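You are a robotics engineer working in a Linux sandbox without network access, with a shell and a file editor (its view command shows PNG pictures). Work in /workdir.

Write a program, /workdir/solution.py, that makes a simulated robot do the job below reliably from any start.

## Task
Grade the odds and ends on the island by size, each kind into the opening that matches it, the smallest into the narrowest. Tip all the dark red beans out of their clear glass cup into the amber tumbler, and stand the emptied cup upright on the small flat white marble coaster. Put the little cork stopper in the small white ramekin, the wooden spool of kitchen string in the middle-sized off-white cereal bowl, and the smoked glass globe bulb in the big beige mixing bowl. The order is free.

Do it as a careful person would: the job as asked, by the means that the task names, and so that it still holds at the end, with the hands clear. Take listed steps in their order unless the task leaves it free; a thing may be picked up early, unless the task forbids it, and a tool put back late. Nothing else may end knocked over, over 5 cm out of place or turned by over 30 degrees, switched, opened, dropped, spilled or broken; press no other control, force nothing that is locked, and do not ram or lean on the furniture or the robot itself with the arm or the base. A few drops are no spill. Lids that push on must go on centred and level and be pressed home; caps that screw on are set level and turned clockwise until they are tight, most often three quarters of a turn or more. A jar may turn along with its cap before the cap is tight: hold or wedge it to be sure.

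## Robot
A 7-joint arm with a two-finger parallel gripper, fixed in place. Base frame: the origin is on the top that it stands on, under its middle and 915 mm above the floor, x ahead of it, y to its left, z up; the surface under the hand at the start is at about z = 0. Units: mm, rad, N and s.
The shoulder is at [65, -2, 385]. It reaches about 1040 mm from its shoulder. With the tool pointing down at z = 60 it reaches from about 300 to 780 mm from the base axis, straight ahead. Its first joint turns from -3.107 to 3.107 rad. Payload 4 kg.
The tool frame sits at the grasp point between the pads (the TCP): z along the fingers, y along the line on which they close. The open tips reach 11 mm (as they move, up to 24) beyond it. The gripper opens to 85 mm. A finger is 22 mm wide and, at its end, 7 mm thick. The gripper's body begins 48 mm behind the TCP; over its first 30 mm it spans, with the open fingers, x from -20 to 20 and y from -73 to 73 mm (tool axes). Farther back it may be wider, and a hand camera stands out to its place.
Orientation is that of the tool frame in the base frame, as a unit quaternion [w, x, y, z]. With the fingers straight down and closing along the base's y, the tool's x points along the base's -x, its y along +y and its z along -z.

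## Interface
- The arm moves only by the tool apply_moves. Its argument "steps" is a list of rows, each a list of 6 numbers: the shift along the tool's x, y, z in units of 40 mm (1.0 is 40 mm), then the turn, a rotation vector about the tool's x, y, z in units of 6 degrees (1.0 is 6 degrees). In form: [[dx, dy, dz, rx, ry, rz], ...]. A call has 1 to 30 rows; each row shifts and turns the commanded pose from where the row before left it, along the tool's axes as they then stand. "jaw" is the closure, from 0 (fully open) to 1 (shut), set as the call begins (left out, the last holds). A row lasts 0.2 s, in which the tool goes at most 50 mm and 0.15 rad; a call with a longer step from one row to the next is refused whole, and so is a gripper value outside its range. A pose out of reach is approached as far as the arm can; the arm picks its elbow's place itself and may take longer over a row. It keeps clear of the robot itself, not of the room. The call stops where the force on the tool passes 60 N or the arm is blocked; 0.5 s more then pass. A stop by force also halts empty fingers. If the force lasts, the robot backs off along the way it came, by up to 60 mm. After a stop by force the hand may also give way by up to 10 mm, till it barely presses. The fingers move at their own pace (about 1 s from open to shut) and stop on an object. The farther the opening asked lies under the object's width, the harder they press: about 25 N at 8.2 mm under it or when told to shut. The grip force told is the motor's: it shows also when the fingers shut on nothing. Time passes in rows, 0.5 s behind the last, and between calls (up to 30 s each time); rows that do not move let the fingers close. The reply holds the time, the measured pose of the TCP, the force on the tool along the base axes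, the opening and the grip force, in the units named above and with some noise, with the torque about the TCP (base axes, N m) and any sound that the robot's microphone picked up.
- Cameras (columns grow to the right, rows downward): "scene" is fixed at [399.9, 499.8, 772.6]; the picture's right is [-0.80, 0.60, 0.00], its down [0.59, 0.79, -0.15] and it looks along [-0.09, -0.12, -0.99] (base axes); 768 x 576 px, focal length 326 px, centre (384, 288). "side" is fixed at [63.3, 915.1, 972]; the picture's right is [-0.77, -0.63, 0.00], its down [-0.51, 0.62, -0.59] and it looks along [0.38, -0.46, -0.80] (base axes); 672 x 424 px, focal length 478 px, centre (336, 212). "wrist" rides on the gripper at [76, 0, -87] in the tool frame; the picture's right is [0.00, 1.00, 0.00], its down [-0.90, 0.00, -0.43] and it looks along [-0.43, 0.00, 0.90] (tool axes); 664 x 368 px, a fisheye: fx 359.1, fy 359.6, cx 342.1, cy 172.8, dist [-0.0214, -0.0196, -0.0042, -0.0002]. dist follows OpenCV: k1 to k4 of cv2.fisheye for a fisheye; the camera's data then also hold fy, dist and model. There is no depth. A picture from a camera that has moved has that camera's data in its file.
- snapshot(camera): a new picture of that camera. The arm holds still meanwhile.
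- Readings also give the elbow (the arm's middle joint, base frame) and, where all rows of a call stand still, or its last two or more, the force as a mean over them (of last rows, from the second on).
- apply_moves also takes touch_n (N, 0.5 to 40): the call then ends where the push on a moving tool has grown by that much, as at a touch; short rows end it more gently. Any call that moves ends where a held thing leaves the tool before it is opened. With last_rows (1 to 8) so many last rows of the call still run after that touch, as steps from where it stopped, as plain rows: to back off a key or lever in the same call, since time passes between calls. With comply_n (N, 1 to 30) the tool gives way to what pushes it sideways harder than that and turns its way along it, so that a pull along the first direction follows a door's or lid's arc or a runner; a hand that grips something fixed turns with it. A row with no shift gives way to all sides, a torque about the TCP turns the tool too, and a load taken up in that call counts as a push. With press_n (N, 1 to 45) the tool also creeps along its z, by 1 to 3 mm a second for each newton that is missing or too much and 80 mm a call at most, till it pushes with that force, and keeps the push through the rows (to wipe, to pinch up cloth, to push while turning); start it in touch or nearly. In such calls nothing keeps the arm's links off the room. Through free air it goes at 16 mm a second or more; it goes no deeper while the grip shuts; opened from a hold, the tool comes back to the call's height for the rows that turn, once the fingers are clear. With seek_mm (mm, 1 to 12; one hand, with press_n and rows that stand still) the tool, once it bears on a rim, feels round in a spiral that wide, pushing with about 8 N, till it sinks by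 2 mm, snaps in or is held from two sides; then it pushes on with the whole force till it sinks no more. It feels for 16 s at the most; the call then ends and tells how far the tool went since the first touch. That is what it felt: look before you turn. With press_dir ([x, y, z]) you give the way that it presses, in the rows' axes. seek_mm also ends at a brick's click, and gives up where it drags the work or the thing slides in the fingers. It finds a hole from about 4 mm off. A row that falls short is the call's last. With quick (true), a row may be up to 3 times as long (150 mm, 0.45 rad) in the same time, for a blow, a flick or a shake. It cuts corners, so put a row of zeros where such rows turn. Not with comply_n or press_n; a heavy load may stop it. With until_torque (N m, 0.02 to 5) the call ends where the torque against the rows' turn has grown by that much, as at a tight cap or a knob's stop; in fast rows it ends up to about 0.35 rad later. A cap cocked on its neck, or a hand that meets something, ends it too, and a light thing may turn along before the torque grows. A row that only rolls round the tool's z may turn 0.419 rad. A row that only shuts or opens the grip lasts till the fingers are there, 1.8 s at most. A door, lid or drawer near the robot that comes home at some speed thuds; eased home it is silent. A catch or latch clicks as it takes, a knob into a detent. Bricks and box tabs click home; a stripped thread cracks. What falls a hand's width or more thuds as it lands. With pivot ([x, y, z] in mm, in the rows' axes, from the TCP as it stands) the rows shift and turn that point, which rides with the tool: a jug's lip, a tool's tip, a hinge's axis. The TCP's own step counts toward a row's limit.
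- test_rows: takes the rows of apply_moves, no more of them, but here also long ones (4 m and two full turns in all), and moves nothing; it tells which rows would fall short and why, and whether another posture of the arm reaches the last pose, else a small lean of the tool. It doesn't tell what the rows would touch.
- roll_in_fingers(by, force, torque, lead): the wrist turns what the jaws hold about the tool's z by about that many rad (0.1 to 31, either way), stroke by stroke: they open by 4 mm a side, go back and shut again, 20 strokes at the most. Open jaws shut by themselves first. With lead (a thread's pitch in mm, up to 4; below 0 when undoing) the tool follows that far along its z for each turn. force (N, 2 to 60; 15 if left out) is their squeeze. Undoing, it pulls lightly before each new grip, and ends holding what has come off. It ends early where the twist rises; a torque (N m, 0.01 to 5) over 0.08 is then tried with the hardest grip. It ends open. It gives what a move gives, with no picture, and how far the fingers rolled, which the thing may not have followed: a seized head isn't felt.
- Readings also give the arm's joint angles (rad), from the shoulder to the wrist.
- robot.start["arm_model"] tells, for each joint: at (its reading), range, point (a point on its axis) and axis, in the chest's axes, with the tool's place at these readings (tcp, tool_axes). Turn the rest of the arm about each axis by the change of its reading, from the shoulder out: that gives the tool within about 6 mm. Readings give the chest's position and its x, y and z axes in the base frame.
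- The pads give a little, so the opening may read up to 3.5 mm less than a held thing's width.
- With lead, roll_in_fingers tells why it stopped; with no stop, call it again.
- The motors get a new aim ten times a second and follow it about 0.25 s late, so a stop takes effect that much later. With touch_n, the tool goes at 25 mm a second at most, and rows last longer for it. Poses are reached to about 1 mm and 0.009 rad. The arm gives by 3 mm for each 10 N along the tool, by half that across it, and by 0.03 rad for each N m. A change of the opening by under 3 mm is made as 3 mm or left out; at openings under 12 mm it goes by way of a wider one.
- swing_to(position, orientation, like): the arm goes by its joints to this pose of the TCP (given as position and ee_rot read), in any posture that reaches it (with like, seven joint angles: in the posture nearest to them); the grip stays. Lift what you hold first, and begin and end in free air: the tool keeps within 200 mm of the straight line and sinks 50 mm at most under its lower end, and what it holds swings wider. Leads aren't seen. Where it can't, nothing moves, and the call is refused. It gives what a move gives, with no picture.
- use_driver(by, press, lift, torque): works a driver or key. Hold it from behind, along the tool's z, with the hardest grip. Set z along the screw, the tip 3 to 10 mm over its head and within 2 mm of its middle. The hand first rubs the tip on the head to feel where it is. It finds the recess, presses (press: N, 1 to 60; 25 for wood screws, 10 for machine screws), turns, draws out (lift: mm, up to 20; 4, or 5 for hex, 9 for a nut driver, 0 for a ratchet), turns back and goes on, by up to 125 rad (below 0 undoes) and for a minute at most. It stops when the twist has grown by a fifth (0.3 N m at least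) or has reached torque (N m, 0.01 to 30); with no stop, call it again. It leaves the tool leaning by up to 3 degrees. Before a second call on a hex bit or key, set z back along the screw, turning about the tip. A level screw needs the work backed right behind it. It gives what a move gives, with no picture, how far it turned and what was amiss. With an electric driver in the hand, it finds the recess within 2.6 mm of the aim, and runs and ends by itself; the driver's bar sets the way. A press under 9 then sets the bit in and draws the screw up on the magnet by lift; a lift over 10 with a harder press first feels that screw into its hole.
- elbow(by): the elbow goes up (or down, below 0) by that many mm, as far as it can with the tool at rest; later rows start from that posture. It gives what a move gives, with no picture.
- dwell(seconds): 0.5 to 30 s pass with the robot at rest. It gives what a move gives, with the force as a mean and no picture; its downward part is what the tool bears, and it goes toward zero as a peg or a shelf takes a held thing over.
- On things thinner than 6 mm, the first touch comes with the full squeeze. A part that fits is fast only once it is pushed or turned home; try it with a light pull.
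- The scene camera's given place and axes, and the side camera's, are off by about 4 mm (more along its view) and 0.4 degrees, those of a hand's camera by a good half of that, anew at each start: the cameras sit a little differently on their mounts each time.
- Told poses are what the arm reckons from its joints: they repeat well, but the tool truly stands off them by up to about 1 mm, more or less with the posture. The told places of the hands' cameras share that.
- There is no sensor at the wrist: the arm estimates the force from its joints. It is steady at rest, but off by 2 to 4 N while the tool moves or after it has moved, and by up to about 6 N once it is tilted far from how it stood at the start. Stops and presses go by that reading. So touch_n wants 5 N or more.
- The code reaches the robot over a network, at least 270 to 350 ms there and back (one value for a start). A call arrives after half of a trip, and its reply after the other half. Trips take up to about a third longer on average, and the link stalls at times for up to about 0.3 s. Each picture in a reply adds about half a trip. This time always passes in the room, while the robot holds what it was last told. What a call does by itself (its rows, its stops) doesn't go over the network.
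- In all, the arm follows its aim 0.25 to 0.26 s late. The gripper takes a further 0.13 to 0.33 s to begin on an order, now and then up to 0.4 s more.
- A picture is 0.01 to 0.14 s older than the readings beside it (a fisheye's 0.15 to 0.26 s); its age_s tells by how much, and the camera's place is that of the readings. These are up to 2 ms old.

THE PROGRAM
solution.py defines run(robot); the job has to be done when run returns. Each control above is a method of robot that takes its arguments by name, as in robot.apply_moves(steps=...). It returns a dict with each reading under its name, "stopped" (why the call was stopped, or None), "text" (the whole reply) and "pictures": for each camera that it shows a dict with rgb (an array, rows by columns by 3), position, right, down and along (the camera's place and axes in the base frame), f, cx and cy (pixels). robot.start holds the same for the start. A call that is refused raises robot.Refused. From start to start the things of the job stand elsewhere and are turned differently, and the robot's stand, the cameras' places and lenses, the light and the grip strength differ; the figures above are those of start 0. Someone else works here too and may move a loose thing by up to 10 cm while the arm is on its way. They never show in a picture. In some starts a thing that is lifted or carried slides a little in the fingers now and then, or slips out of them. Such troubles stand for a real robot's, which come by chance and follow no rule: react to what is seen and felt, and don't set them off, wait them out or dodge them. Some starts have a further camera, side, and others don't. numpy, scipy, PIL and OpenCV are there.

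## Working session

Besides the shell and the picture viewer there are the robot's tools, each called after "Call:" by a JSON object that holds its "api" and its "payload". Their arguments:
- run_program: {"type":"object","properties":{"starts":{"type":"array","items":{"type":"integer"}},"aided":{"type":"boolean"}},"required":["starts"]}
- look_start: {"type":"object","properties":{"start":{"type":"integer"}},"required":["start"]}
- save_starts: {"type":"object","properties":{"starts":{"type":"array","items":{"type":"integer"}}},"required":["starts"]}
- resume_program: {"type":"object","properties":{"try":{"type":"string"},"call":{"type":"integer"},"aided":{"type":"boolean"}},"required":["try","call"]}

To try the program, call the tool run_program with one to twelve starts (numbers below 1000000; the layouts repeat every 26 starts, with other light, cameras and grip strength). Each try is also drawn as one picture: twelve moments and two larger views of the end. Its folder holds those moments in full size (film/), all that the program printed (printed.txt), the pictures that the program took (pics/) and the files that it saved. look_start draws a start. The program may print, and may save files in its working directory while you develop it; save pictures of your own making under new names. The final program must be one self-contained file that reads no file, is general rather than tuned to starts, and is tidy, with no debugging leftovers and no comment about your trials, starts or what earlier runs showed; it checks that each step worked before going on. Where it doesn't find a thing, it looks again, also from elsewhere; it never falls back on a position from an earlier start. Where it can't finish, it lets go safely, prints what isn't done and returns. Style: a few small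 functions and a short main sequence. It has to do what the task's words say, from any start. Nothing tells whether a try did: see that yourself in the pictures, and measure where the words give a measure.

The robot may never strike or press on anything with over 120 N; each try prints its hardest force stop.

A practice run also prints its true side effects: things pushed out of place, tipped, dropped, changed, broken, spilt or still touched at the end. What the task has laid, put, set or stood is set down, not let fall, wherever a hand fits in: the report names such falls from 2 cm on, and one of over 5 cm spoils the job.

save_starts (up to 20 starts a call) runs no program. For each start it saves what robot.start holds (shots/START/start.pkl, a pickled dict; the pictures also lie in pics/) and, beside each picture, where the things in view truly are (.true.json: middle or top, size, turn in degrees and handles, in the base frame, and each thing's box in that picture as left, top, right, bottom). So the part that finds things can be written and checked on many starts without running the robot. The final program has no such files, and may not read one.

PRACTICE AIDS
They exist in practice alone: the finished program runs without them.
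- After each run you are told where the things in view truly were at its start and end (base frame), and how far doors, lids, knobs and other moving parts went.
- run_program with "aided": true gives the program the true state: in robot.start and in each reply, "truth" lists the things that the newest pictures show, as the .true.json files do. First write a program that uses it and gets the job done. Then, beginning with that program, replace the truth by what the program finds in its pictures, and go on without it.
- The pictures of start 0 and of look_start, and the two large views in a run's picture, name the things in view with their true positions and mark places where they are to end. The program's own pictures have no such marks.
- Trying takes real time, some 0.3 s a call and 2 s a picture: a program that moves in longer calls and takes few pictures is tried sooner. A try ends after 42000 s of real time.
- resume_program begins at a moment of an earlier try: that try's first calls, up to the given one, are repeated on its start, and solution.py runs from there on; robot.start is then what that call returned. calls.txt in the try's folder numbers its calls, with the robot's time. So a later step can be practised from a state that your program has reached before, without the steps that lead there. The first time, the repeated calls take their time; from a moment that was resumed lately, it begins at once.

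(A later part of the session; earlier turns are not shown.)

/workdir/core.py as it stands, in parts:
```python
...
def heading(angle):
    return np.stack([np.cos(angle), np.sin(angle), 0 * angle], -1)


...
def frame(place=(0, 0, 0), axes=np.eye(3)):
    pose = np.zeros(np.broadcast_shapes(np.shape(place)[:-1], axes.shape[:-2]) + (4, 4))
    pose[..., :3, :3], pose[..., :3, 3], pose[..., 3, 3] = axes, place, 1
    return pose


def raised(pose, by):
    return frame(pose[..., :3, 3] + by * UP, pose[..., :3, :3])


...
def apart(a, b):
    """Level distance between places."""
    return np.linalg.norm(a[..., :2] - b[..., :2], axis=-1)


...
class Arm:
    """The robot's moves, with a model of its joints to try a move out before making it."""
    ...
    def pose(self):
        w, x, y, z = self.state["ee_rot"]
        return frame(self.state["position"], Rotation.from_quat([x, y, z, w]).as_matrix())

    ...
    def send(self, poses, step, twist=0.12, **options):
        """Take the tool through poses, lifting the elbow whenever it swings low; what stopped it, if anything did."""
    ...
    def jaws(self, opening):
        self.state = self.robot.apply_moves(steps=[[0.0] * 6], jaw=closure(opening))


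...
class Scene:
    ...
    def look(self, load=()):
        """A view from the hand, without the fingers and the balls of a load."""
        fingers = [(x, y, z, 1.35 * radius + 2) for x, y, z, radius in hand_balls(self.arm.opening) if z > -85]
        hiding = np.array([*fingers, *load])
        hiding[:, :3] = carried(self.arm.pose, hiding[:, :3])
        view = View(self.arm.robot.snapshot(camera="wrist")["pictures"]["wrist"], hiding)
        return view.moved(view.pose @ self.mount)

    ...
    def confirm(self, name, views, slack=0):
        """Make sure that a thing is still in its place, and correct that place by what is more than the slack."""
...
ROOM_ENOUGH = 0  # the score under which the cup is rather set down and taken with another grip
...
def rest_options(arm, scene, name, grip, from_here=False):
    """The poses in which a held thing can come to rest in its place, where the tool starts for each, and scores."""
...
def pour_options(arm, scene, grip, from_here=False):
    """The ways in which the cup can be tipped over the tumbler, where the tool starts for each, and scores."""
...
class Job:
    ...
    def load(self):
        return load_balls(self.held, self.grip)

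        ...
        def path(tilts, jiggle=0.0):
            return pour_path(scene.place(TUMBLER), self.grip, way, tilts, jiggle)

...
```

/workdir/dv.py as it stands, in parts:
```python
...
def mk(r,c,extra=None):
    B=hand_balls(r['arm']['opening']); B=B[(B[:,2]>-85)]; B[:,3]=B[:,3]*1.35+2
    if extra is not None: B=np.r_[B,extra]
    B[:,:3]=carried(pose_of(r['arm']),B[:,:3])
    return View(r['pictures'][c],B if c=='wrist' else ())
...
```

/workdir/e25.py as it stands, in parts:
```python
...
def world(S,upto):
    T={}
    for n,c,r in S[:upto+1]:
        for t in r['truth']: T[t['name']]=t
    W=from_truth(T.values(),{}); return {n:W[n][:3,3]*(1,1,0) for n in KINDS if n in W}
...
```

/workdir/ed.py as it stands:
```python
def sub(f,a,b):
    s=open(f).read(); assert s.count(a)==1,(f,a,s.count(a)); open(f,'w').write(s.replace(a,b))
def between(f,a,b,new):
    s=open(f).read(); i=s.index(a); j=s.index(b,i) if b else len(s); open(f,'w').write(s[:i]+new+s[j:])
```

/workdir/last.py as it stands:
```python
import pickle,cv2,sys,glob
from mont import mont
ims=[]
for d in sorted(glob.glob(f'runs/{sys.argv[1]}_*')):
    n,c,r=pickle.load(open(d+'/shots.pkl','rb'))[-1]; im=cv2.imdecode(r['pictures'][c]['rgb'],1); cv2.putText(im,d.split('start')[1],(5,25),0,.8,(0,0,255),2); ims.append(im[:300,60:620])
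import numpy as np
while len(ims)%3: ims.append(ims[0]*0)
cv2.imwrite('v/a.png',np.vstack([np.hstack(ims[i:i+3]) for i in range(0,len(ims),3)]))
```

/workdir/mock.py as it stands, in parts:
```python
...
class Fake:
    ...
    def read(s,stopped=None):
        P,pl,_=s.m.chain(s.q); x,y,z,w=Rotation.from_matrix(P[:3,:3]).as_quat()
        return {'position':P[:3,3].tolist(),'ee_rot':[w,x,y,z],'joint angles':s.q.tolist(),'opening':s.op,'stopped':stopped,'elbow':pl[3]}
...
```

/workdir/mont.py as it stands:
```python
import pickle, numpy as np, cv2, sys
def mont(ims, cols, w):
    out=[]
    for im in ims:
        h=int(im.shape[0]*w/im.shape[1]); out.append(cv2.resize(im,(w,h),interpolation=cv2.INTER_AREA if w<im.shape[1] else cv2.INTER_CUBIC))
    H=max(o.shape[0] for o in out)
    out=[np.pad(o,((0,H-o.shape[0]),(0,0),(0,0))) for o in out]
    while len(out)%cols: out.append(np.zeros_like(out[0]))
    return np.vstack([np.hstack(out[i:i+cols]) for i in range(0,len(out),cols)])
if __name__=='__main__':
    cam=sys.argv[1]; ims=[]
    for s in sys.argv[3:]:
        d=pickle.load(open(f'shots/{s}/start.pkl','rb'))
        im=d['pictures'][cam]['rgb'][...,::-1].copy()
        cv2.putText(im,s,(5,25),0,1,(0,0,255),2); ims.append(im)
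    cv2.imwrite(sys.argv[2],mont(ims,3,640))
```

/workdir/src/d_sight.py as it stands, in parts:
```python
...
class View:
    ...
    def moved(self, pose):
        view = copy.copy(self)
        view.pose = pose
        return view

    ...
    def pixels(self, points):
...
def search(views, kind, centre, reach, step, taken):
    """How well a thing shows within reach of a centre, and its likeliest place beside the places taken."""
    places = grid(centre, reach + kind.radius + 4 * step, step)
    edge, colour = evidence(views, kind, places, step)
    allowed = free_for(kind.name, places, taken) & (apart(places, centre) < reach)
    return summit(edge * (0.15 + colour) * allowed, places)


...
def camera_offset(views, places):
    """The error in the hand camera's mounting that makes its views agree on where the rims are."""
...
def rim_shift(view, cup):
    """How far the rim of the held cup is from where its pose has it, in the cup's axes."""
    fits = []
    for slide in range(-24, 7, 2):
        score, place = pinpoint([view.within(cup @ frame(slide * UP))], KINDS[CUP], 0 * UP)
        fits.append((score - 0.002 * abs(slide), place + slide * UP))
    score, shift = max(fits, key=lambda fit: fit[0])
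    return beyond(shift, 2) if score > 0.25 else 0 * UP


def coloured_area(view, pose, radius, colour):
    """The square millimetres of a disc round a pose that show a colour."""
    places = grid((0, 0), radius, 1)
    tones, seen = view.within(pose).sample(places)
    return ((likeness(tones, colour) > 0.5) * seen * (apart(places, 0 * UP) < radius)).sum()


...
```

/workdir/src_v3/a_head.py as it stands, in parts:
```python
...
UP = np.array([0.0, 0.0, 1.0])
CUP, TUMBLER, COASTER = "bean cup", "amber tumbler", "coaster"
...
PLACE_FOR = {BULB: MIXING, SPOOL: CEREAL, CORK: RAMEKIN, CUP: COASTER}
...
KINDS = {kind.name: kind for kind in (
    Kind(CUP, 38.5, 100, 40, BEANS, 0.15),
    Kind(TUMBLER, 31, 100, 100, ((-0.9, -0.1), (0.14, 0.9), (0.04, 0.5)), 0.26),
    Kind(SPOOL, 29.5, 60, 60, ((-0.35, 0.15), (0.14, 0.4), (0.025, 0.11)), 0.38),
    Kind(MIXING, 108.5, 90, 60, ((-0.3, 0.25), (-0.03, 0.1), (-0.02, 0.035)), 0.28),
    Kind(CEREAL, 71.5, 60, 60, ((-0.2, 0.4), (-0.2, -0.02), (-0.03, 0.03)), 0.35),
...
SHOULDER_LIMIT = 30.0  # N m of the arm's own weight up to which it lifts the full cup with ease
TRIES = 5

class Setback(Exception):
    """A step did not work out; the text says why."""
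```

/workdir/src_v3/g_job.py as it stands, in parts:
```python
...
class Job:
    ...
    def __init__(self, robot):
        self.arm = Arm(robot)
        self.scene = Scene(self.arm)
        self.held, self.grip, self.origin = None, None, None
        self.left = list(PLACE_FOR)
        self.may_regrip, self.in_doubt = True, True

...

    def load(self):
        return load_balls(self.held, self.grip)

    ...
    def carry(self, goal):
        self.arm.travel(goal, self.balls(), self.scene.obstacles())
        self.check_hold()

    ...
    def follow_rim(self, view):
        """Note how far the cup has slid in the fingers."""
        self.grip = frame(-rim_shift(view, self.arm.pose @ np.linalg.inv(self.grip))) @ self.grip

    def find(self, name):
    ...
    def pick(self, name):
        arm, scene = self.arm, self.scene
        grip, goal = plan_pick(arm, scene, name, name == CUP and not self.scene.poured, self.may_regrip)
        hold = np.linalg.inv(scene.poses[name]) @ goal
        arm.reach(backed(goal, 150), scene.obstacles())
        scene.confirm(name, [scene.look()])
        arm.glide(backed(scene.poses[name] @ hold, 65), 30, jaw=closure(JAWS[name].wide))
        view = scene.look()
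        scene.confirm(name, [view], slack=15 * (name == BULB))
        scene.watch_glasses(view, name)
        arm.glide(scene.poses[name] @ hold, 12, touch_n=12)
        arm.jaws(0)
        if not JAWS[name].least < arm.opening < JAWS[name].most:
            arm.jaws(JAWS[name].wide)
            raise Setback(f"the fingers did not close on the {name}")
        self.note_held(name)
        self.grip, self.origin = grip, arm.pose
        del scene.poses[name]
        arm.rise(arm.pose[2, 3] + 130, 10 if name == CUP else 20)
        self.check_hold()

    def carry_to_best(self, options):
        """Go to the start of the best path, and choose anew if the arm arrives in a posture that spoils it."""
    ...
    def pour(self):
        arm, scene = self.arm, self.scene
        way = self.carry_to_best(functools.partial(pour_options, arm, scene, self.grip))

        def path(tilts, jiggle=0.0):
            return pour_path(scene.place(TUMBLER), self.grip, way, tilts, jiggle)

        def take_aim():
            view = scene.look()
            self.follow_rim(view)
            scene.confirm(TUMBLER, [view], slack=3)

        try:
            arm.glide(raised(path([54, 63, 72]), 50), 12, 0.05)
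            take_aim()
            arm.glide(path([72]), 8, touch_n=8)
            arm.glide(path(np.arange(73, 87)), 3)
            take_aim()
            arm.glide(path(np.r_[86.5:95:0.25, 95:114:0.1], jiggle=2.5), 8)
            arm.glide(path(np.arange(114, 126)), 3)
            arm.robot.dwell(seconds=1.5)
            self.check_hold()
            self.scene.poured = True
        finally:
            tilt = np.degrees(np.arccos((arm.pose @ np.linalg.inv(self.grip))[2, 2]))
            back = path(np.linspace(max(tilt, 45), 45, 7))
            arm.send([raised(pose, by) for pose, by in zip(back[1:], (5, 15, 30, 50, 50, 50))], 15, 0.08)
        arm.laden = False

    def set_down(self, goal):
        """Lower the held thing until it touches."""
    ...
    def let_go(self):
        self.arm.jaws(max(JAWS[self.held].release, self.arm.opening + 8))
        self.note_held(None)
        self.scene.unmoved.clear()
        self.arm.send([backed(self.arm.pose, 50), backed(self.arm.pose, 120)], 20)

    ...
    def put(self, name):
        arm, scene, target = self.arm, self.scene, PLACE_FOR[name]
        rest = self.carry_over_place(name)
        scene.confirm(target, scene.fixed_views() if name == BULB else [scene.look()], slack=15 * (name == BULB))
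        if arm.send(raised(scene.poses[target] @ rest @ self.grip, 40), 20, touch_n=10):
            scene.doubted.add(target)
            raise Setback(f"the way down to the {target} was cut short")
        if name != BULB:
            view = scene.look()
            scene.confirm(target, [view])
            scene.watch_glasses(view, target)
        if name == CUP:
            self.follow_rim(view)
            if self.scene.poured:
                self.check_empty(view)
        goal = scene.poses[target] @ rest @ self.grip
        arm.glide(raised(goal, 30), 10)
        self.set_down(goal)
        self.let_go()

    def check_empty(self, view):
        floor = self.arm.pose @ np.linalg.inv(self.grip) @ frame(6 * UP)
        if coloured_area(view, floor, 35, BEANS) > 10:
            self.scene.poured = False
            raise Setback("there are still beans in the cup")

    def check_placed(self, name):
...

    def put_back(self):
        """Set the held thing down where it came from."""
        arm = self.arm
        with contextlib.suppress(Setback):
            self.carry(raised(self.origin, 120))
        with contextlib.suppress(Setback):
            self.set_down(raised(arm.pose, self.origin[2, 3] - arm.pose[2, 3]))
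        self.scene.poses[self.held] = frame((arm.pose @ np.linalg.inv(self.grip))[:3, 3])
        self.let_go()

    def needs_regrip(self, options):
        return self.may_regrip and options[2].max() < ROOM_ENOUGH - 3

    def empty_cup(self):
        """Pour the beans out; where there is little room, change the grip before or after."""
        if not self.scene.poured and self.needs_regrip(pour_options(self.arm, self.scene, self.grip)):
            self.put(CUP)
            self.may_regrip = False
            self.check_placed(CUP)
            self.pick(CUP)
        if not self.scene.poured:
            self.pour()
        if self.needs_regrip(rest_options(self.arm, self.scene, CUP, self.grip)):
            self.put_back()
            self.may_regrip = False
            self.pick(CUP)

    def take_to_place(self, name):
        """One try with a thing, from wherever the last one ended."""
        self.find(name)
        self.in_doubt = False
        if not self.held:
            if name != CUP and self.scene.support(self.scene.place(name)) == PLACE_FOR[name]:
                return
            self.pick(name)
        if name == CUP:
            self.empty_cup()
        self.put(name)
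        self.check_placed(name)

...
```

Call:
{"api": "run_program", "payload": {"starts": [202,165,168,180,178,170], "aided": true}}

```text
start 202: the program ran to its end; ended at 402 s after 179 calls; force stops 0; side effects: none; picture: runs/030_start202/film.png
truly, at the start (base frame, mm): bean cup middle [654.0, 470.0, 50.0], turned -77.0 degrees; amber tumbler middle [758.0, 384.0, 50.0], turned 140.0 degrees; marble coaster middle [825.0, 491.0, 4.0], turned 48.0 degrees; cork stopper middle [370.0, 491.0, 17.0], turned 84.0 degrees; ramekin middle [649.0, 135.0, 20.0], turned -54.0 degrees; kitchen string spool middle [558.0, 619.0, 30.0], turned 76.0 degrees; cereal bowl middle [496.0, 49.0, 30.0], turned 164.0 degrees; smoked globe bulb middle [322.0, 616.0, 44.0], turned -39.0 degrees; mixing bowl middle [341.0, 247.0, 45.0], turned 37.0 degrees; slotted wooden block middle [96.0, 346.0, 85.0], turned -49.0 degrees
truly, at the end (base frame, mm): bean cup middle [824.0, 489.0, 58.0], turned -91.0 degrees; amber tumbler middle [758.0, 384.0, 50.0], turned 140.0 degrees; marble coaster middle [825.0, 491.0, 4.0], turned 48.0 degrees; cork stopper middle [647.0, 134.0, 18.0], turned -170.0 degrees; ramekin middle [649.0, 135.0, 20.0], turned -54.0 degrees; kitchen string spool middle [494.0, 48.0, 37.0], turned -21.0 degrees; cereal bowl middle [496.0, 49.0, 30.0], turned 164.0 degrees; smoked globe bulb middle [356.0, 244.0, 51.0], turned 45.0 degrees; mixing bowl middle [341.0, 247.0, 45.0], turned 37.0 degrees

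start 165: the program ran to its end; ended at 553 s after 231 calls; force stops 0; side effects: none; picture: runs/030_start165/film.png
truly, at the start (base frame, mm): bean cup middle [424.0, 700.0, 50.0], turned 20.0 degrees; amber tumbler middle [727.0, 373.0, 50.0], turned -76.0 degrees; marble coaster middle [784.0, 621.0, 4.0], turned -141.0 degrees; cork stopper middle [526.0, 597.0, 17.0], turned 40.0 degrees; ramekin middle [566.0, 427.0, 20.0], turned 38.0 degrees; kitchen string spool middle [173.0, 482.0, 30.0], turned 180.0 degrees; cereal bowl middle [562.0, 190.0, 30.0], turned 44.0 degrees; smoked globe bulb middle [222.0, 689.0, 44.0], turned -30.0 degrees; mixing bowl middle [277.0, 346.0, 45.0], turned -40.0 degrees; slotted wooden block middle [43.0, 385.0, 85.0], turned -40.0 degrees
truly, at the end (base frame, mm): bean cup middle [790.0, 628.0, 58.0], turned 21.0 degrees; amber tumbler middle [727.0, 375.0, 50.0], turned -77.0 degrees; marble coaster middle [784.0, 621.0, 4.0], turned -141.0 degrees; cork stopper middle [566.0, 427.0, 24.0], turned 19.0 degrees; ramekin middle [566.0, 427.0, 20.0], turned 38.0 degrees; kitchen string spool middle [560.0, 189.0, 37.0], turned 88.0 degrees; cereal bowl middle [562.0, 190.0, 30.0], turned 44.0 degrees; smoked globe bulb middle [302.0, 351.0, 53.0], turned 22.0 degrees; mixing bowl middle [279.0, 347.0, 45.0], turned -40.0 degrees

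start 168: the program ran to its end; ended at 406 s after 187 calls; force stops 0; side effects: none; picture: runs/030_start168/film.png
truly, at the start (base frame, mm): bean cup middle [493.0, 457.0, 50.0], turned 4.0 degrees; amber tumbler middle [846.0, 512.0, 50.0], turned -20.0 degrees; marble coaster middle [709.0, 618.0, 4.0], turned -31.0 degrees; cork stopper middle [617.0, 438.0, 17.0], turned -44.0 degrees; ramekin middle [555.0, 294.0, 20.0], turned 50.0 degrees; kitchen string spool middle [355.0, 503.0, 30.0], turned -155.0 degrees; cereal bowl middle [426.0, 63.0, 30.0], turned 120.0 degrees; smoked globe bulb middle [273.0, 662.0, 44.0], turned -31.0 degrees; mixing bowl middle [319.0, 318.0, 45.0], turned -41.0 degrees
truly, at the end (base frame, mm): bean cup middle [711.0, 619.0, 58.0], turned 43.0 degrees; amber tumbler middle [846.0, 512.0, 50.0], turned -20.0 degrees; marble coaster middle [709.0, 618.0, 4.0], turned -31.0 degrees; cork stopper middle [556.0, 293.0, 24.0], turned -131.0 degrees; ramekin middle [555.0, 294.0, 20.0], turned 50.0 degrees; kitchen string spool middle [426.0, 64.0, 37.0], turned 167.0 degrees; cereal bowl middle [426.0, 63.0, 30.0], turned 120.0 degrees; smoked globe bulb middle [342.0, 315.0, 53.0], turned 8.0 degrees; mixing bowl middle [319.0, 318.0, 45.0], turned -41.0 degrees
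truly, parts that move: baking cabinet right drawer slides from 0 (shut) to 460 (open) mm: 0 at the start, 0 to 0 on the way, 0 at the end

start 180: the program ran to its end; ended at 445 s after 189 calls; force stops 0; side effects: none; picture: runs/030_start180/film.png
truly, at the start (base frame, mm): bean cup middle [731.0, 603.0, 50.0], turned 154.0 degrees; amber tumbler middle [638.0, 532.0, 50.0], turned -77.0 degrees; marble coaster middle [854.0, 365.0, 4.0], turned -101.0 degrees; cork stopper middle [610.0, 433.0, 17.0], turned 6.0 degrees; ramekin middle [564.0, 161.0, 20.0], turned 154.0 degrees; kitchen string spool middle [547.0, 344.0, 30.0], turned 153.0 degrees; cereal bowl middle [467.0, 59.0, 30.0], turned 46.0 degrees; smoked globe bulb middle [292.0, 602.0, 44.0], turned -33.0 degrees; mixing bowl middle [325.0, 256.0, 45.0], turned -43.0 degrees; slotted wooden block middle [94.0, 310.0, 85.0], turned -43.0 degrees
truly, at the end (base frame, mm): bean cup middle [853.0, 367.0, 58.0], turned 136.0 degrees; amber tumbler middle [638.0, 532.0, 50.0], turned -76.0 degrees; marble coaster middle [853.0, 365.0, 4.0], turned -101.0 degrees; cork stopper middle [562.0, 161.0, 18.0], turned 103.0 degrees; ramekin middle [564.0, 161.0, 20.0], turned 154.0 degrees; kitchen string spool middle [467.0, 59.0, 37.0], turned 126.0 degrees; cereal bowl middle [467.0, 59.0, 30.0], turned 46.0 degrees; smoked globe bulb middle [340.0, 253.0, 51.0], turned 46.0 degrees; mixing bowl middle [325.0, 256.0, 45.0], turned -43.0 degrees
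truly, parts that move: baking cabinet right drawer slides from 0 (shut) to 460 (open) mm: 0 at the start, 0 to 0 on the way, 0 at the end

start 178: the program ran to its end; ended at 300 s after 127 calls; force stops 0; side effects: none; picture: runs/030_start178/film.png
truly, at the start (base frame, mm): bean cup middle [662.0, 708.0, 50.0], turned 140.0 degrees; amber tumbler middle [825.0, 523.0, 50.0], turned 51.0 degrees; marble coaster middle [909.0, 403.0, 4.0], turned 5.0 degrees; cork stopper middle [642.0, 530.0, 17.0], turned 114.0 degrees; ramekin middle [625.0, 222.0, 20.0], turned 4.0 degrees; kitchen string spool middle [435.0, 524.0, 30.0], turned 178.0 degrees; cereal bowl middle [539.0, 78.0, 30.0], turned 141.0 degrees; smoked globe bulb middle [355.0, 649.0, 44.0], turned -38.0 degrees; mixing bowl middle [329.0, 210.0, 45.0], turned -122.0 degrees; slotted wooden block middle [136.0, 373.0, 85.0], turned -48.0 degrees
truly, at the end (base frame, mm): bean cup middle [909.0, 404.0, 58.0], turned 115.0 degrees; amber tumbler middle [825.0, 523.0, 50.0], turned 51.0 degrees; marble coaster middle [909.0, 403.0, 4.0], turned 5.0 degrees; cork stopper middle [626.0, 221.0, 24.0], turned 92.0 degrees; ramekin middle [625.0, 222.0, 20.0], turned 4.0 degrees; kitchen string spool middle [539.0, 79.0, 37.0], turned 129.0 degrees; cereal bowl middle [539.0, 78.0, 30.0], turned 141.0 degrees; smoked globe bulb middle [324.0, 201.0, 51.0], turned -64.0 degrees; mixing bowl middle [329.0, 210.0, 45.0], turned -122.0 degrees
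truly, parts that move: baking cabinet right drawer slides from 0 (shut) to 460 (open) mm: 0 at the start, 0 to 0 on the way, 0 at the end

start 170: the program ran to its end; ended at 407 s after 175 calls; force stops 0; side effects: none; picture: runs/030_start170/film.png
truly, at the start (base frame, mm): bean cup middle [728.0, 18.0, 50.0], turned -18.0 degrees; amber tumbler middle [435.0, -289.0, 50.0], turned 13.0 degrees; marble coaster middle [868.0, -384.0, 4.0], turned 113.0 degrees; cork stopper middle [501.0, -230.0, 17.0], turned -92.0 degrees; ramekin middle [533.0, -416.0, 20.0], turned -107.0 degrees; kitchen string spool middle [434.0, 66.0, 30.0], turned 94.0 degrees; cereal bowl middle [313.0, -397.0, 30.0], turned 85.0 degrees; smoked globe bulb middle [560.0, 157.0, 44.0], turned -79.0 degrees; mixing bowl middle [339.0, -111.0, 45.0], turned -89.0 degrees
truly, at the end (base frame, mm): bean cup middle [871.0, -386.0, 58.0], turned -75.0 degrees; amber tumbler middle [435.0, -289.0, 50.0], turned 13.0 degrees; marble coaster middle [868.0, -384.0, 4.0], turned 113.0 degrees; cork stopper middle [533.0, -417.0, 24.0], turned -48.0 degrees; ramekin middle [533.0, -416.0, 20.0], turned -107.0 degrees; kitchen string spool middle [313.0, -395.0, 37.0], turned 10.0 degrees; cereal bowl middle [313.0, -397.0, 30.0], turned 85.0 degrees; smoked globe bulb middle [351.0, -130.0, 53.0], turned -19.0 degrees; mixing bowl middle [339.0, -111.0, 45.0], turned -89.0 degrees
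truly, parts that move: baking cabinet right drawer slides from 0 (shut) to 460 (open) mm: 0 at the start, 0 to 0 on the way, 0 at the end
```

```bash
cd /workdir; python lg.py 030; python last.py 030
```

```text
165 «FORCED» S9:3 74.1>74.1@78 t7/58.9 bulb✓41 57.3>57.3@90 t6/55.2 spool✓2 23.9>23.9@80 «cork: the amber tumbler is not where it was» 23.9 t2/23.9 cork✓0 74.3>76.8@30 rim[-7.0, -0.0, -22.1] rim[8.5, -0.2, -10.4] «off 122 pour [-2.   3.1 -5.6] [1.1 1.6 0.5 0.7 0.9 1.1 0.4]» «off 124 g [-0.  -3.8 -7.9] [ 0.2  0.9 -0.3  1.3  0.5  0.3  0.7]» P t40/76.4 «bean cup: the bean cup is not where it was» S6:3 74.3>74.3@25 «bean cup: the coaster is not where it was» 74.3 «bean cup: there are still beans in the cup» 74.3 «off 191 rise [0.4 1.6 5.8] [ 0.8  1.3  0.6  0.8 -2.   0.5  1.6]» rim[3.2, -0.9, -6.2] P t6/74.3 bean✓9 «elbow 374 []» «STRAYS [(-164, -44, 24)] side -65 [ -4. -15. -12.] [-1.  7. -3.]» «end 552.2 1757»
168 S9:2 73.2>73.2@78 t-0/69.5 bulb✓41 55.7>55.7@90 t5/55.7 spool✓1 «cork: the amber tumbler is not where it was» S7:2 23.9>23.9@80 t2/23.9 cork✓1 73.9>73.9@15 P t3/73.9 bean✓2 «elbow 280 []» «STRAYS [] side 90 [ 1. -3. -4.]» «end 405.5 1250»
170 S8:6 69.6 «STOP 41 stopped in row 5: the held thing left the tool; the commanded pose is now the measured one [562.4, 175.8, 124.8] [1.0, -0.5, -0.3]» «bulb: a move was cut short (stopped in row 5: the held thing left the tool; the commanded pose is now the measured one)» 0.0 S9:6 round 80 bulb 5 74.0>74.0@75 t1/74.0 bulb✓38 56.8>56.8@90 t1/55.6 spool✓2 24.0>24.0@80 t-0/24.0 cork✓1 ok 133 bean cup 6 ok 135 bean cup 5 74.0>74.0@30 ok 144 amber tumbler 5 P ok 157 coaster 6 ok 159 coaster 5 t2/74.0 bean✓4 «elbow 413 []» «STRAYS [(-160, -22, 225), (-46, 137, 94), (-5, 145, 38)] side 78 [ 1. -3. -0.]» «end 406.7 1226»
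178 S9:4 ok 38 bulb 6 ok 40 bulb 6 76.5>76.5@69 t1/73.0 bulb✓25 58.9>58.9@80 t-0/57.9 spool✓1 24.0>24.0@70 t2/24.0 cork✓1 73.6>73.9@15 rim[-0.0, -2.1, -4.2] P t-0/73.6 bean✓1 «elbow 309 []» «STRAYS [] side -90 [ 5.  3. -1.]» «end 299.8 954»
180 S9:1 73.9>73.9@75 t2/73.6 bulb✓29 57.3>57.3@90 t-0/57.3 spool✓0 «MOVED cork [610.0, 433.0, 17.0] [626.0, 418.0, 17.0] 0 tcp [597.4, 427.6, 98.0]» «MOVED cork [626.0, 418.0, 17.0] [673.0, 375.0, 14.0] 78 tcp [597.4, 427.6, 98.0]» «cork: the cork is not where it was» S7:3 24.0>24.0@90 t-0/23.7 cork✓2 76.5>77.1@50 «bean cup: the coaster is not where it was» 77.1 rim[6.3, 1.2, -18.1] t-3/77.1 bean✓1 73.9>76.5@30 rim[-8.1, 1.1, -22.1] rim[4.4, 0.4, -6.4] P rim[5.1, -0.3, -4.7] t1/76.8 bean✓2 «elbow 361 []» «STRAYS [] side 42 [-5. -2.  2.]» «end 444.6 1431»
202 «FORCED» S9:3 73.5>73.5@75 t3/73.2 bulb✓29 55.7>55.7@70 t9/55.3 spool✓2 23.9>23.9@80 «STOP 79 stopped in row 11: the held thing left the tool; the commanded pose is now the measured one [605.4, 239.2, 160.6] [1.2, 1.1, 1.7]» «SOUND 79 heard: thud» «cork: a move was cut short (stopped in row 11: the held thing left the tool; the commanded pose is now the measured one)» 0.0 S7:2 34.4>34.4@90 t2/34.4 cork✓2 76.0>76.0@40 P t5/75.2 ok 157 bean cup 5 77.1>77.1@42 rim[4.1, -1.7, -4.6] t2/77.1 bean✓2 «elbow 400 []» «STRAYS [] side 42 [-4. -7. -3.]» «end 401.6 1238»
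```

View /workdir/v/a.png

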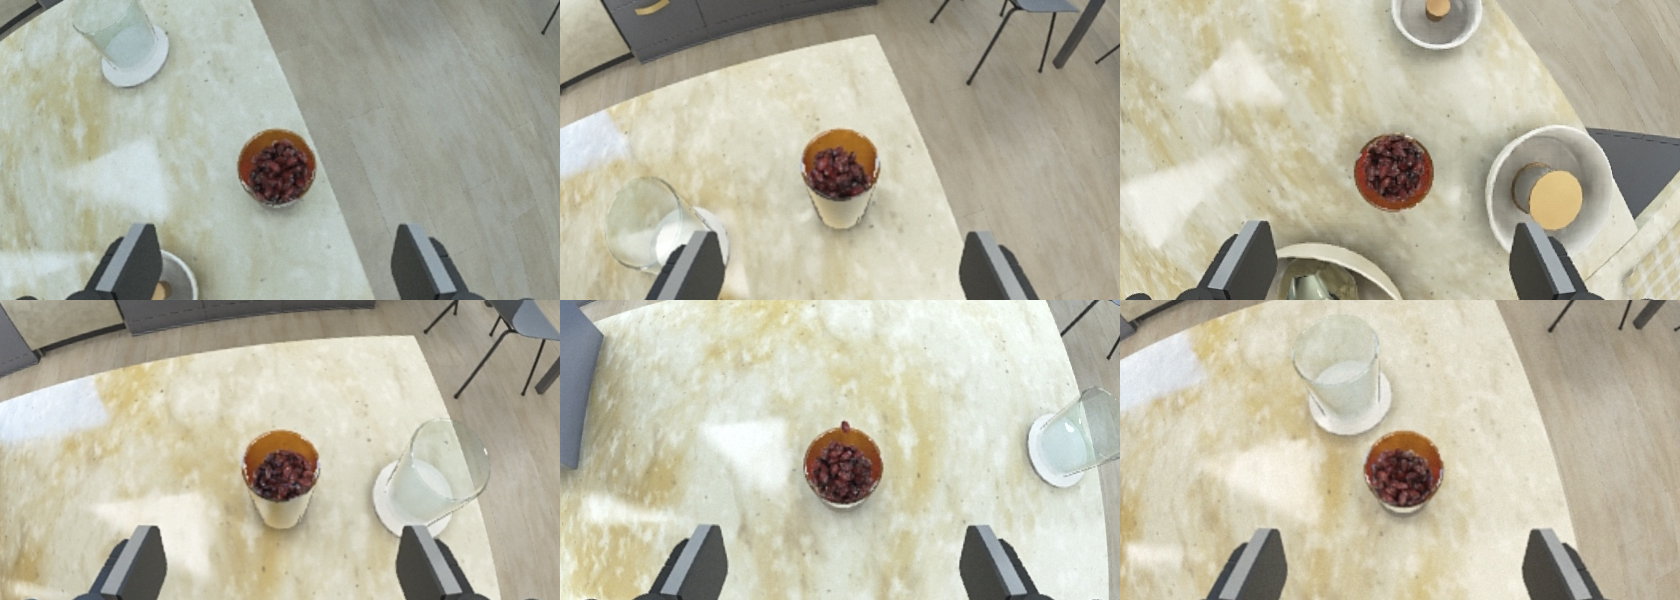

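```bash
cd /workdir && grep -h "^survey" runs/030_start170/log.txt; cat > sl.py <<'E'
import pickle,sys,glob,numpy as np
from scipy.spatial.transform import Rotation as R
for d in sorted(sum((glob.glob(f'runs/{a}*') for a in sys.argv[1:]),[])):
    M=pickle.load(open(d+'/moves.pkl','rb')); out=[]; last=None
    for n,k,r in M:
        t=[t for t in r.get('truth',[]) if t['name']=='bean cup']
        if not t or not 70<r['opening']<80 or r['grip_force']<3: last=None; continue
        w,x,y,z=r['ee_rot']; A=R.from_quat([x,y,z,w]); p=A.inv().apply(np.subtract(t[0]['centre'],r['position']))
        if np.linalg.norm(p)>90: continue
        if last is None or np.linalg.norm(p-last)>2.5: out.append(f"{n}:{p.round().astype(int).tolist()} t{t[0].get('tilt')} o{r['opening']} f{r['grip_force']:.0f}"); last=p
    print(d[5:],*out,sep=' | ')
E
python sl.py 029 030 028
```

```text
survey 26 {'bean': 2, 'ambe': 2, 'spoo': 2, 'mixi': 2, 'cere': 2, 'rame': 2, 'coas': 6, 'bulb': 3} 243 [3.5 1.6 0.2]
survey 72 {'bean': 2, 'ambe': 2, 'spoo': 2, 'mixi': 2, 'cere': 3, 'rame': 3, 'coas': 6, 'bulb': 4, 'cork': 2} 236 [2.  0.7 0.6]
028_start125 | 90:[4, 0, 3] t0 o73.9 f38 | 109:[6, -1, 5] t42 o73.9 f37 | 141:[-1, -1, 7] t3 o74.5 f38
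028_start142 | 92:[6, -2, 2] t0 o74.8 f28 | 135:[4, -2, 3] t70 o74.1 f26 | 137:[8, -1, 5] t69 o73.6 f24 | 159:[4, -2, 6] t7 o74.1 f25
028_start150 | 130:[2, 0, 0] t0 o74.5 f39 | 148:[5, 0, 1] t42 o73.6 f35
028_start154 | 90:[-15, -2, 28] t0 o76.6 f36 | 123:[3, -2, 1] t0 o74.2 f36
029_start151 | 91:[4, -1, 4] t0 o74.1 f37
029_start168 | 319:[6, -1, 2] t0 o73.9 f26 | 327:[10, -2, -1] t93 o73.2 f24 | 331:[17, -2, -2] t106 o72.8 f23 | 339:[12, -2, -1] t1 o73.2 f24
029_start173 | 126:[5, -1, -1] t0 o74.8 f40
029_start176 | 92:[2, 1, 1] t0 o74.9 f21 | 93:[-28, 0, 17] t1 o76.8 f20
030_start165 | 105:[4, 2, 2] t0 o74.3 f24 | 106:[-27, 2, 20] t2 o76.8 f24 | 108:[-24, 2, 23] t40 o76.8 f25 | 109:[-22, 1, 26] t63 o76.8 f25 | 116:[-6, 3, 36] t76 o76.8 f24 | 122:[-13, 3, 34] t105 o76.8 f25 | 169:[2, 2, 2] t0 o74.3 f25 | 178:[0, 2, 5] t11 o74.3 f25 | 180:[-2, 1, 6] t9 o74.3 f25 | 191:[-5, 2, 8] t5 o74.8 f25 | 204:[-1, 3, 9] t104 o74.3 f25 | 215:[-3, 1, 10] t6 o74.3 f25
030_start168 | 127:[5, -1, 3] t0 o73.9 f26 | 129:[1, -2, 3] t44 o73.9 f26 | 132:[7, -2, 2] t71 o73.5 f24 | 171:[1, -1, 4] t0 o73.9 f26
030_start170 | 137:[4, -5, 3] t0 o74.0 f44 | 139:[4, -3, 5] t44 o74.0 f44 | 140:[6, -1, 5] t71 o74.0 f44 | 146:[7, 2, 4] t97 o74.0 f43 | 151:[10, 3, 3] t112 o73.6 f43 | 155:[10, -3, 4] t45 o73.6 f42 | 156:[5, -5, 2] t1 o73.6 f42
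030_start178 | 90:[6, -1, 1] t0 o73.6 f30 | 92:[0, 0, 3] t0 o73.9 f30 | 100:[7, 0, 1] t97 o73.6 f30
030_start180 | 122:[-15, -2, 30] t0 o76.5 f28 | 123:[-20, -2, 43] t0 o77.1 f28 | 152:[2, -2, 2] t0 o73.9 f28 | 153:[-27, -2, 17] t1 o76.5 f28 | 175:[-26, -2, 19] t1 o76.8 f27
030_start202 | 131:[-8, 1, 14] t0 o76.0 f43 | 137:[-5, 2, 17] t68 o75.6 f40 | 147:[-3, 3, 18] t107 o75.2 f38 | 151:[-4, 1, 20] t10 o75.2 f38 | 161:[-25, 1, 36] t0 o77.1 f42
```

```bash
cd /workdir && cat > sl2.py <<'E'
import pickle,sys,glob,re,os,numpy as np
rows=[]
for d in sorted(glob.glob('runs/0*')):
    if not os.path.exists(d+'/log.txt') or not os.path.exists(d+'/shots.pkl'): continue
    L=open(d+'/log.txt').read().split('\n'); o0=None; S=None
    for l in L:
        w=l.split()
        if l.startswith(' jaws') and w[2]=='0': o0=(int(w[1]),float(w[3]))
        if l.startswith('poured'): break
        if l.startswith('picked') and 'bean' in l and o0:
            m=re.search(r' ([\d.]+) pitch (\d+)',l)
            if not m: continue
            S=S or pickle.load(open(d+'/shots.pkl','rb'))
            nxt=[r for n,c,r in S if int(n.split()[0])>int(w[1])]; prv=[r for n,c,r in S if int(n.split()[0])<int(w[1])]
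            if not nxt: continue
            a=nxt[0]['arm']; fz=''
            if os.path.exists(d+'/moves.pkl'):
                M={n:r for n,k,r in pickle.load(open(d+'/moves.pkl','rb'))}; fz=M[o0[0]]['force'],M[int(w[1])]['force'][2]
            rows.append((a['grip_force'],d[5:],int(m[2]),o0[1],float(m[1]),a['opening'],fz))
for r in sorted(rows,key=lambda r:r[0]):
    if r[0]<34 or r[5]-r[3]>.7: print(*r,'<<<' if r[5]-r[3]>1 else '')
E
python sl2.py
```

```text
0.0 024_start91 30 75.2 75.2 85.1 ([1.2, -1.9, 2.2], -3.9) <<<
0.0 024_start94 30 74.1 74.1 85.1 ([1.2, 0.8, 0.1], -5.6) <<<
0.1 023_start117 30 74.7 74.7 85.2 ([1.1, -2.5, 3.8], -4.2) <<<
0.1 026_start91 30 74.9 74.9 85.1 ([2.0, -0.7, 3.4], -1.1) <<<
0.2 023_start91 30 74.9 74.9 85.1 ([-1.1, -0.6, 4.0], -3.3) <<<
18.8 014_start81 30 74.3 74.3 73.9  
21.2 029_start176 30 74.9 76.8 76.8 ([-0.9, 2.5, -1.9], -5.8) <<<
22.6 025_start91 30 75.2 75.2 75.2 ([1.3, -2.8, 3.2], -3.0) 
22.9 021_start91 30 75.2 75.2 75.2 ([-0.2, -1.4, 3.0], -4.2) 
24.0 025_start121 30 74.8 74.8 74.8 ([3.6, -4.5, 1.6], -1.8) 
24.2 020_start121 29 75.2 75.2 75.2 ([-0.7, -1.2, 1.7], -3.5) 
24.4 014_start79 30 74.9 75.5 74.9  
24.9 030_start165 30 74.3 76.8 76.8 ([-1.4, -1.3, -0.7], -4.7) <<<
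25.5 014_start85 30 74.8 74.8 74.8  
25.5 029_start168 20 73.9 73.9 73.9 ([0.0, 2.5, 0.5], -5.1) 
25.8 030_start168 15 73.9 73.9 73.9 ([-0.9, 0.4, -0.6], -3.9) 
26.1 027_start128 42 77.7 77.7 77.7 ([-3.1, 1.5, 0.6], -4.2) 
26.3 021_start117 30 74.7 74.7 74.7 ([1.3, -0.7, 1.9], -3.7) 
26.5 020_start117 30 74.1 74.1 74.1 ([-0.4, -0.5, 2.8], -1.1) 
26.7 028_start142 20 74.8 74.8 74.3 ([-0.6, 0.5, 1.8], -2.0) 
26.8 014_start88 30 74.0 74.0 74.4  
27.2 027_start119 30 74.7 74.7 74.7 ([2.3, 1.4, -0.1], -7.2) 
27.4 030_start180 30 73.9 76.5 76.8 ([-0.6, -0.2, 3.2], -1.6) <<<
28.0 030_start180 50 76.5 77.1 77.1 ([-0.3, -1.3, 2.2], -2.9) 
28.8 014_start78 35 74.4 74.4 74.4  
30.0 027_start104 34 74.9 74.9 74.9 ([-2.1, 0.0, 5.1], -1.6) 
30.5 014_start84 30 74.1 74.1 74.1  
31.0 014_start80 30 74.0 74.0 74.0  
31.0 030_start178 15 73.6 73.9 73.9 ([-0.1, -1.9, -2.8], -7.4) 
31.3 020_start110 30 74.1 74.1 74.1 ([-3.5, -1.4, 3.8], -4.3) 
32.4 027_start124 40 76.0 76.0 76.0 ([0.8, -0.1, 2.1], -2.8) 
33.7 027_start122 30 74.8 74.8 74.8 ([-3.2, -0.7, 3.0], -3.7) 
33.8 014_start86 30 74.0 74.0 74.0  
```

```bash
cd /workdir && sed -n 103,108p runs/030_start165/calls.txt | cut -c1-150; sed -n 150,154p runs/030_start180/calls.txt | cut -c1-150; cat > solution.py <<'E'
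import sys
sys.path.insert(0,'/workdir')
import pickle
from core import *
def run(robot):
    st=pickle.load(open('/workdir/shots/0/start.pkl','rb'))
    robot.start.setdefault('arm_model',st['arm_model']); robot.start.setdefault('chest position',st['chest position'])
    a=Arm(robot); P=a.pose
    def rel():
        r=robot.snapshot(camera='wrist'); t=[t for t in r['truth'] if t['name']=='bean cup'][0]
        return round(a.pose[2,3]-t['centre'][2]+50),a.opening,a.state['grip_force'],a.state['force'][2]
    for step in(10,10,10,10):
        r0=rel(); a.send(raised(P,130),step); r1=rel(); print(step,r0,r1)
        a.send(raised(P,r1[0]-r0[0]+8),10); a.send(raised(P,r1[0]-r0[0]),2); a.jaws(85); a.send(P,10); a.jaws(0)
E
```

```text
103 200.3 s snapshot
104 203.9 s apply_moves
105 206.2 s apply_moves
106 209.6 s apply_moves
107 216.7 s apply_moves
108 218.7 s apply_moves
150 315.9 s snapshot
151 319.7 s apply_moves
152 322.0 s apply_moves
153 325.4 s apply_moves
154 331.4 s apply_moves
```

Call:
{"api": "resume_program", "payload": {"try": "030_start165", "call": 105, "aided": true}}

```text
start 165: the program ran to its end; ended at 269 s after 32 calls; force stops 0; side effects: bean cup is still touched; picture: runs/031_start165/film.png
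truly, at the start (base frame, mm): bean cup middle [424.0, 700.0, 50.0], turned 20.0 degrees; amber tumbler middle [727.0, 373.0, 50.0], turned -76.0 degrees; marble coaster middle [784.0, 621.0, 4.0], turned -141.0 degrees; cork stopper middle [526.0, 597.0, 17.0], turned 40.0 degrees; ramekin middle [566.0, 427.0, 20.0], turned 38.0 degrees; kitchen string spool middle [173.0, 482.0, 30.0], turned 180.0 degrees; cereal bowl middle [562.0, 190.0, 30.0], turned 44.0 degrees; smoked globe bulb middle [222.0, 689.0, 44.0], turned -30.0 degrees; mixing bowl middle [277.0, 346.0, 45.0], turned -40.0 degrees; slotted wooden block middle [43.0, 385.0, 85.0], turned -40.0 degrees
truly, at the end (base frame, mm): bean cup middle [437.0, 718.0, 50.0], turned 20.0 degrees; amber tumbler middle [727.0, 373.0, 50.0], turned -76.0 degrees; marble coaster middle [784.0, 621.0, 4.0], turned -141.0 degrees; cork stopper middle [566.0, 427.0, 24.0], turned 19.0 degrees; ramekin middle [566.0, 427.0, 20.0], turned 38.0 degrees; kitchen string spool middle [560.0, 189.0, 37.0], turned 88.0 degrees; cereal bowl middle [562.0, 190.0, 30.0], turned 44.0 degrees; smoked globe bulb middle [302.0, 351.0, 53.0], turned 22.0 degrees; mixing bowl middle [279.0, 347.0, 45.0], turned -40.0 degrees; gold trim strip middle [45.0, 879.0, 6.0], turned -60.0 degrees
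10 (48, 74.3, 24.2, -0.7) (81, 76.4, 24.3, -5.2)
10 (68, 75.9, 24.5, 22.0) (68, 75.9, 24.3, -3.7)
10 (66, 75.9, 24.6, -0.1) (66, 75.9, 24.3, -3.8)
10 (24, 72.5, 24.8, 1.6) (25, 72.0, 24.8, -4.8)
```

Call:
{"api": "resume_program", "payload": {"try": "030_start180", "call": 152, "aided": true}}

```text
start 180: the program ran to its end; ended at 388 s after 32 calls; force stops 0; side effects: bean cup is still touched; picture: runs/032_start180/film.png
truly, at the start (base frame, mm): bean cup middle [731.0, 603.0, 50.0], turned 154.0 degrees; amber tumbler middle [638.0, 532.0, 50.0], turned -77.0 degrees; marble coaster middle [854.0, 365.0, 4.0], turned -101.0 degrees; cork stopper middle [610.0, 433.0, 17.0], turned 6.0 degrees; ramekin middle [564.0, 161.0, 20.0], turned 154.0 degrees; kitchen string spool middle [547.0, 344.0, 30.0], turned 153.0 degrees; cereal bowl middle [467.0, 59.0, 30.0], turned 46.0 degrees; smoked globe bulb middle [292.0, 602.0, 44.0], turned -33.0 degrees; mixing bowl middle [325.0, 256.0, 45.0], turned -43.0 degrees; slotted wooden block middle [94.0, 310.0, 85.0], turned -43.0 degrees
truly, at the end (base frame, mm): bean cup middle [864.0, 372.0, 58.0], turned 137.0 degrees; amber tumbler middle [638.0, 532.0, 50.0], turned -77.0 degrees; marble coaster middle [854.0, 366.0, 4.0], turned -101.0 degrees; cork stopper middle [562.0, 161.0, 18.0], turned 103.0 degrees; ramekin middle [564.0, 161.0, 20.0], turned 154.0 degrees; kitchen string spool middle [467.0, 59.0, 37.0], turned 126.0 degrees; cereal bowl middle [467.0, 59.0, 30.0], turned 46.0 degrees; smoked globe bulb middle [340.0, 253.0, 51.0], turned 46.0 degrees; mixing bowl middle [325.0, 256.0, 45.0], turned -43.0 degrees
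truly, parts that move: baking cabinet right drawer slides from 0 (shut) to 460 (open) mm: 0 at the start, 0 to 0 on the way, 0 at the end
10 (49, 73.9, 27.7, 3.2) (80, 76.5, 27.3, -2.0)
10 (66, 75.5, 28.2, 16.8) (66, 75.5, 27.0, -4.3)
10 (24, 72.3, 28.2, 1.5) (24, 72.3, 28.0, -2.7)
10 (50, 73.9, 27.7, 1.8) (50, 73.9, 27.4, -2.4)
```

```bash
cd /workdir && python - <<'E'
from ed import *
g='src/g_job.py'
sub('src/d_sight.py',"for slide in range(-24, 7, 2):","for slide in range(-42, 7, 2):")
sub(g,"self.held, self.grip, self.origin = None, None, None","self.held, self.grip, self.origin, self.slid = None, None, None, 0")
sub(g,'''        self.grip = frame(-rim_shift(view, self.arm.pose @ np.linalg.inv(self.grip))) @ self.grip
''','''        shift = rim_shift(view, self.held_pose())
        self.grip, self.slid = frame(-shift) @ self.grip, self.slid - shift[2]

    def check_grip(self, view):
        self.follow_rim(view)
        if self.slid > MOST_SLIDE:
            raise Setback("the cup has slid too far in the fingers to be tipped")
''')
sub(g,'''    def load(self):
''','''    def held_pose(self):
        return self.arm.pose @ np.linalg.inv(self.grip)

    def load(self):
''')
sub(g,"self.grip, self.origin = grip, arm.pose","self.grip, self.origin, self.slid = grip, arm.pose @ np.linalg.inv(grip), 0")
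sub(g,'''        way = self.carry_to_best(functools.partial(pour_options''','''        self.check_grip(scene.look())
        way = self.carry_to_best(functools.partial(pour_options''')
sub(g,'''            self.follow_rim(view)
            scene.confirm(TUMBLER''','''            self.check_grip(view)
            scene.confirm(TUMBLER''')
sub(g,"np.arccos((arm.pose @ np.linalg.inv(self.grip))[2, 2])","np.arccos(self.held_pose()[2, 2])")
sub(g,"floor = self.arm.pose @ np.linalg.inv(self.grip) @ frame(6 * UP)\n        if coloured_area(view, floor, 35","if coloured_area(view, self.held_pose() @ frame(6 * UP), 35")
between(g,'    def put_back(self):','    def take_to_place','''    def put_back(self):
        """Set the held thing down where it came from."""
        arm, goal = self.arm, self.origin @ self.grip
        with contextlib.suppress(Setback):
            self.carry(raised(goal, 120))
        with contextlib.suppress(Setback):
            self.set_down(raised(arm.pose, goal[2, 3] - arm.pose[2, 3]))
        self.scene.poses[self.held] = frame((*self.held_pose()[:2, 3], self.origin[2, 3]))
        self.let_go()

    def needs_regrip(self, options):
        return self.may_regrip and options[2].max() < ROOM_ENOUGH - 3

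    def empty_cup(self):
        """Pour the beans out; take the cup anew if it has slid, or before or after where there is little room."""
        if self.slid > MOST_SLIDE:
            self.put_back()
            self.pick(CUP)
        if self.needs_regrip(pour_options(self.arm, self.scene, self.grip)):
            self.put(CUP)
            self.may_regrip = False
            self.check_placed(CUP)
            self.pick(CUP)
        self.pour()
        if self.needs_regrip(rest_options(self.arm, self.scene, CUP, self.grip)):
            self.put_back()
            self.may_regrip = False
            self.pick(CUP)

''')
sub(g,"        if name == CUP:\n            self.empty_cup()","        if name == CUP and not self.scene.poured:\n            self.empty_cup()")
sub('src/a_head.py',"TRIES = 5","MOST_SLIDE = 18  # mm that the cup may have slid in the fingers when it is tipped\nTRIES = 5")
E
python build.py; cat e14.py | head -20; cat > e32.py <<'E'
from e25 import *
from mont import mont
ims=[]
for d in sorted(glob.glob('runs/02[0789]_*')+glob.glob('runs/030_*')):
    if d.endswith('128'): continue
    S=load(d[5:]); tour=[mk(r,c) for n,c,r in S if 'tour' in n][:10]; off=camera_offset(tour,world(S,14)); out=[]
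    L={l.split()[1]:' '.join(l.split()[2:-1]) for l in open(d+'/log.txt') if l.startswith(' ok')}
    pk=min([int(l.split()[1]) for l in open(d+'/log.txt') if l.startswith('picked') and 'bean' in l]+[1e9])
    for i,(n,c,r) in enumerate(S):
        k=L.get(n.split()[0])
        if k not in KINDS or c!='wrist' or 'aim' in n or L.get(str(int(n.split()[0])-2))!=k: continue
        P=world(S,i); v=mk(r,c); v=v.moved(v.pose@off)
        for name in {CUP,TUMBLER}-{k}:
            if name==CUP and int(n.split()[0])>pk: continue
            s,p=search([v],KINDS[name],P[name],110,3,{o:P[o] for o in P if o!=name and not('put' in n and PLACE_FOR.get(o)==k)})
            if apart(p,P[name])>20 and s>.45*KINDS[name].least:
                out.append(f'{n} {name[:4]} by {k} s{s:.2f} d{apart(p,P[name]):.0f} b{apart(p,P[k]):.0f}')
                if s>.7*KINDS[name].least:
                    im=np.ascontiguousarray(r['pictures']['wrist']['rgb'][...,::-1])
                    for q in v.pixels(p+KINDS[name].radius*heading(np.arange(40)*np.pi/20)+100*UP): cv2.circle(im,q.astype(int).tolist(),2,(0,0,255),-1)
                    ims.append(im)
    if out: print(d[5:],*out,sep=' | ')
cv2.imwrite('v/a.png',mont(ims,3,560))
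E
python e32.py
```

```text
from dv import *
def load(run):
    S=pickle.load(open(f'runs/{run}/shots.pkl','rb'))
    for n,c,r in S: r['pictures'][c]['rgb']=cv2.imdecode(r['pictures'][c]['rgb'],1)[...,::-1].copy()
    return S
if __name__=='__main__':
    S=load('014_start79'); ims=[]; T=np.array([626,612,28.])
    for n,c,r in S:
        k=int(n.split()[0])
        if 57<k<135 or k in(50,52,51,53):
            v=mk(r,c); p=v.pixels(T if k>55 else np.array([542,652,30.])).astype(int); im=r['pictures'][c]['rgb']; h=int(70*v.lens['f']/np.linalg.norm(v.pose[:3,3]-T))
            if h<p[0]<im.shape[1]-h and h*.6<p[1]<im.shape[0]-h*.6:
                o=cv2.resize(cv2.copyMakeBorder(im,h,h,h,h,0)[p[1]:p[1]+2*h,p[0]:p[0]+2*h,::-1],(260,260),interpolation=cv2.INTER_CUBIC); cv2.putText(o,f'{k} {c}',(5,20),0,.6,(0,0,255),2); ims.append(o)
    cv2.imwrite('v/a.png',mont(ims[:18],6,260))
    print([t for t in S[40][2]['truth'] if 'spool' in t['name']])
020_start110 | 170 pick959 ambe by cork s0.18 d109 b176
020_start121 | 172 pick959 ambe by bean cup s0.25 d98 b153
027_start116 | 73 pick973 ambe by cork s0.19 d108 b141
028_start125 | 79 put1087 ambe by ramekin s0.34 d39 b140
028_start142 | 73 pick1001 ambe by cork s0.17 d108 b141
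028_start154 | 112 put1087 ambe by coaster s0.22 d51 b222 | 121 pick1001 ambe by bean cup s0.24 d107 b184
029_start168 | 299 pick1008 ambe by cork s0.18 d108 b142
029_start176 | 56 pick1008 bean by spool s0.23 d22 b176
030_start165 | 72 pick1013 ambe by cork s0.15 d108 b198 | 72 pick1013 bean by cork s0.22 d23 b163 | 79 put1102 ambe by ramekin s0.31 d65 b120 | 94 put1102 ambe by ramekin s0.31 d65 b120
030_start168 | 73 pick1013 ambe by cork s0.18 d86 b161 | 108 pick1013 ambe by cork s0.18 d85 b162
030_start178 | 40 pick1013 bean by bulb s0.07 d107 b273
030_start180 | 141 put1102 ambe by coaster s0.23 d58 b216 | 150 pick1013 ambe by bean cup s0.20 d108 b184
```

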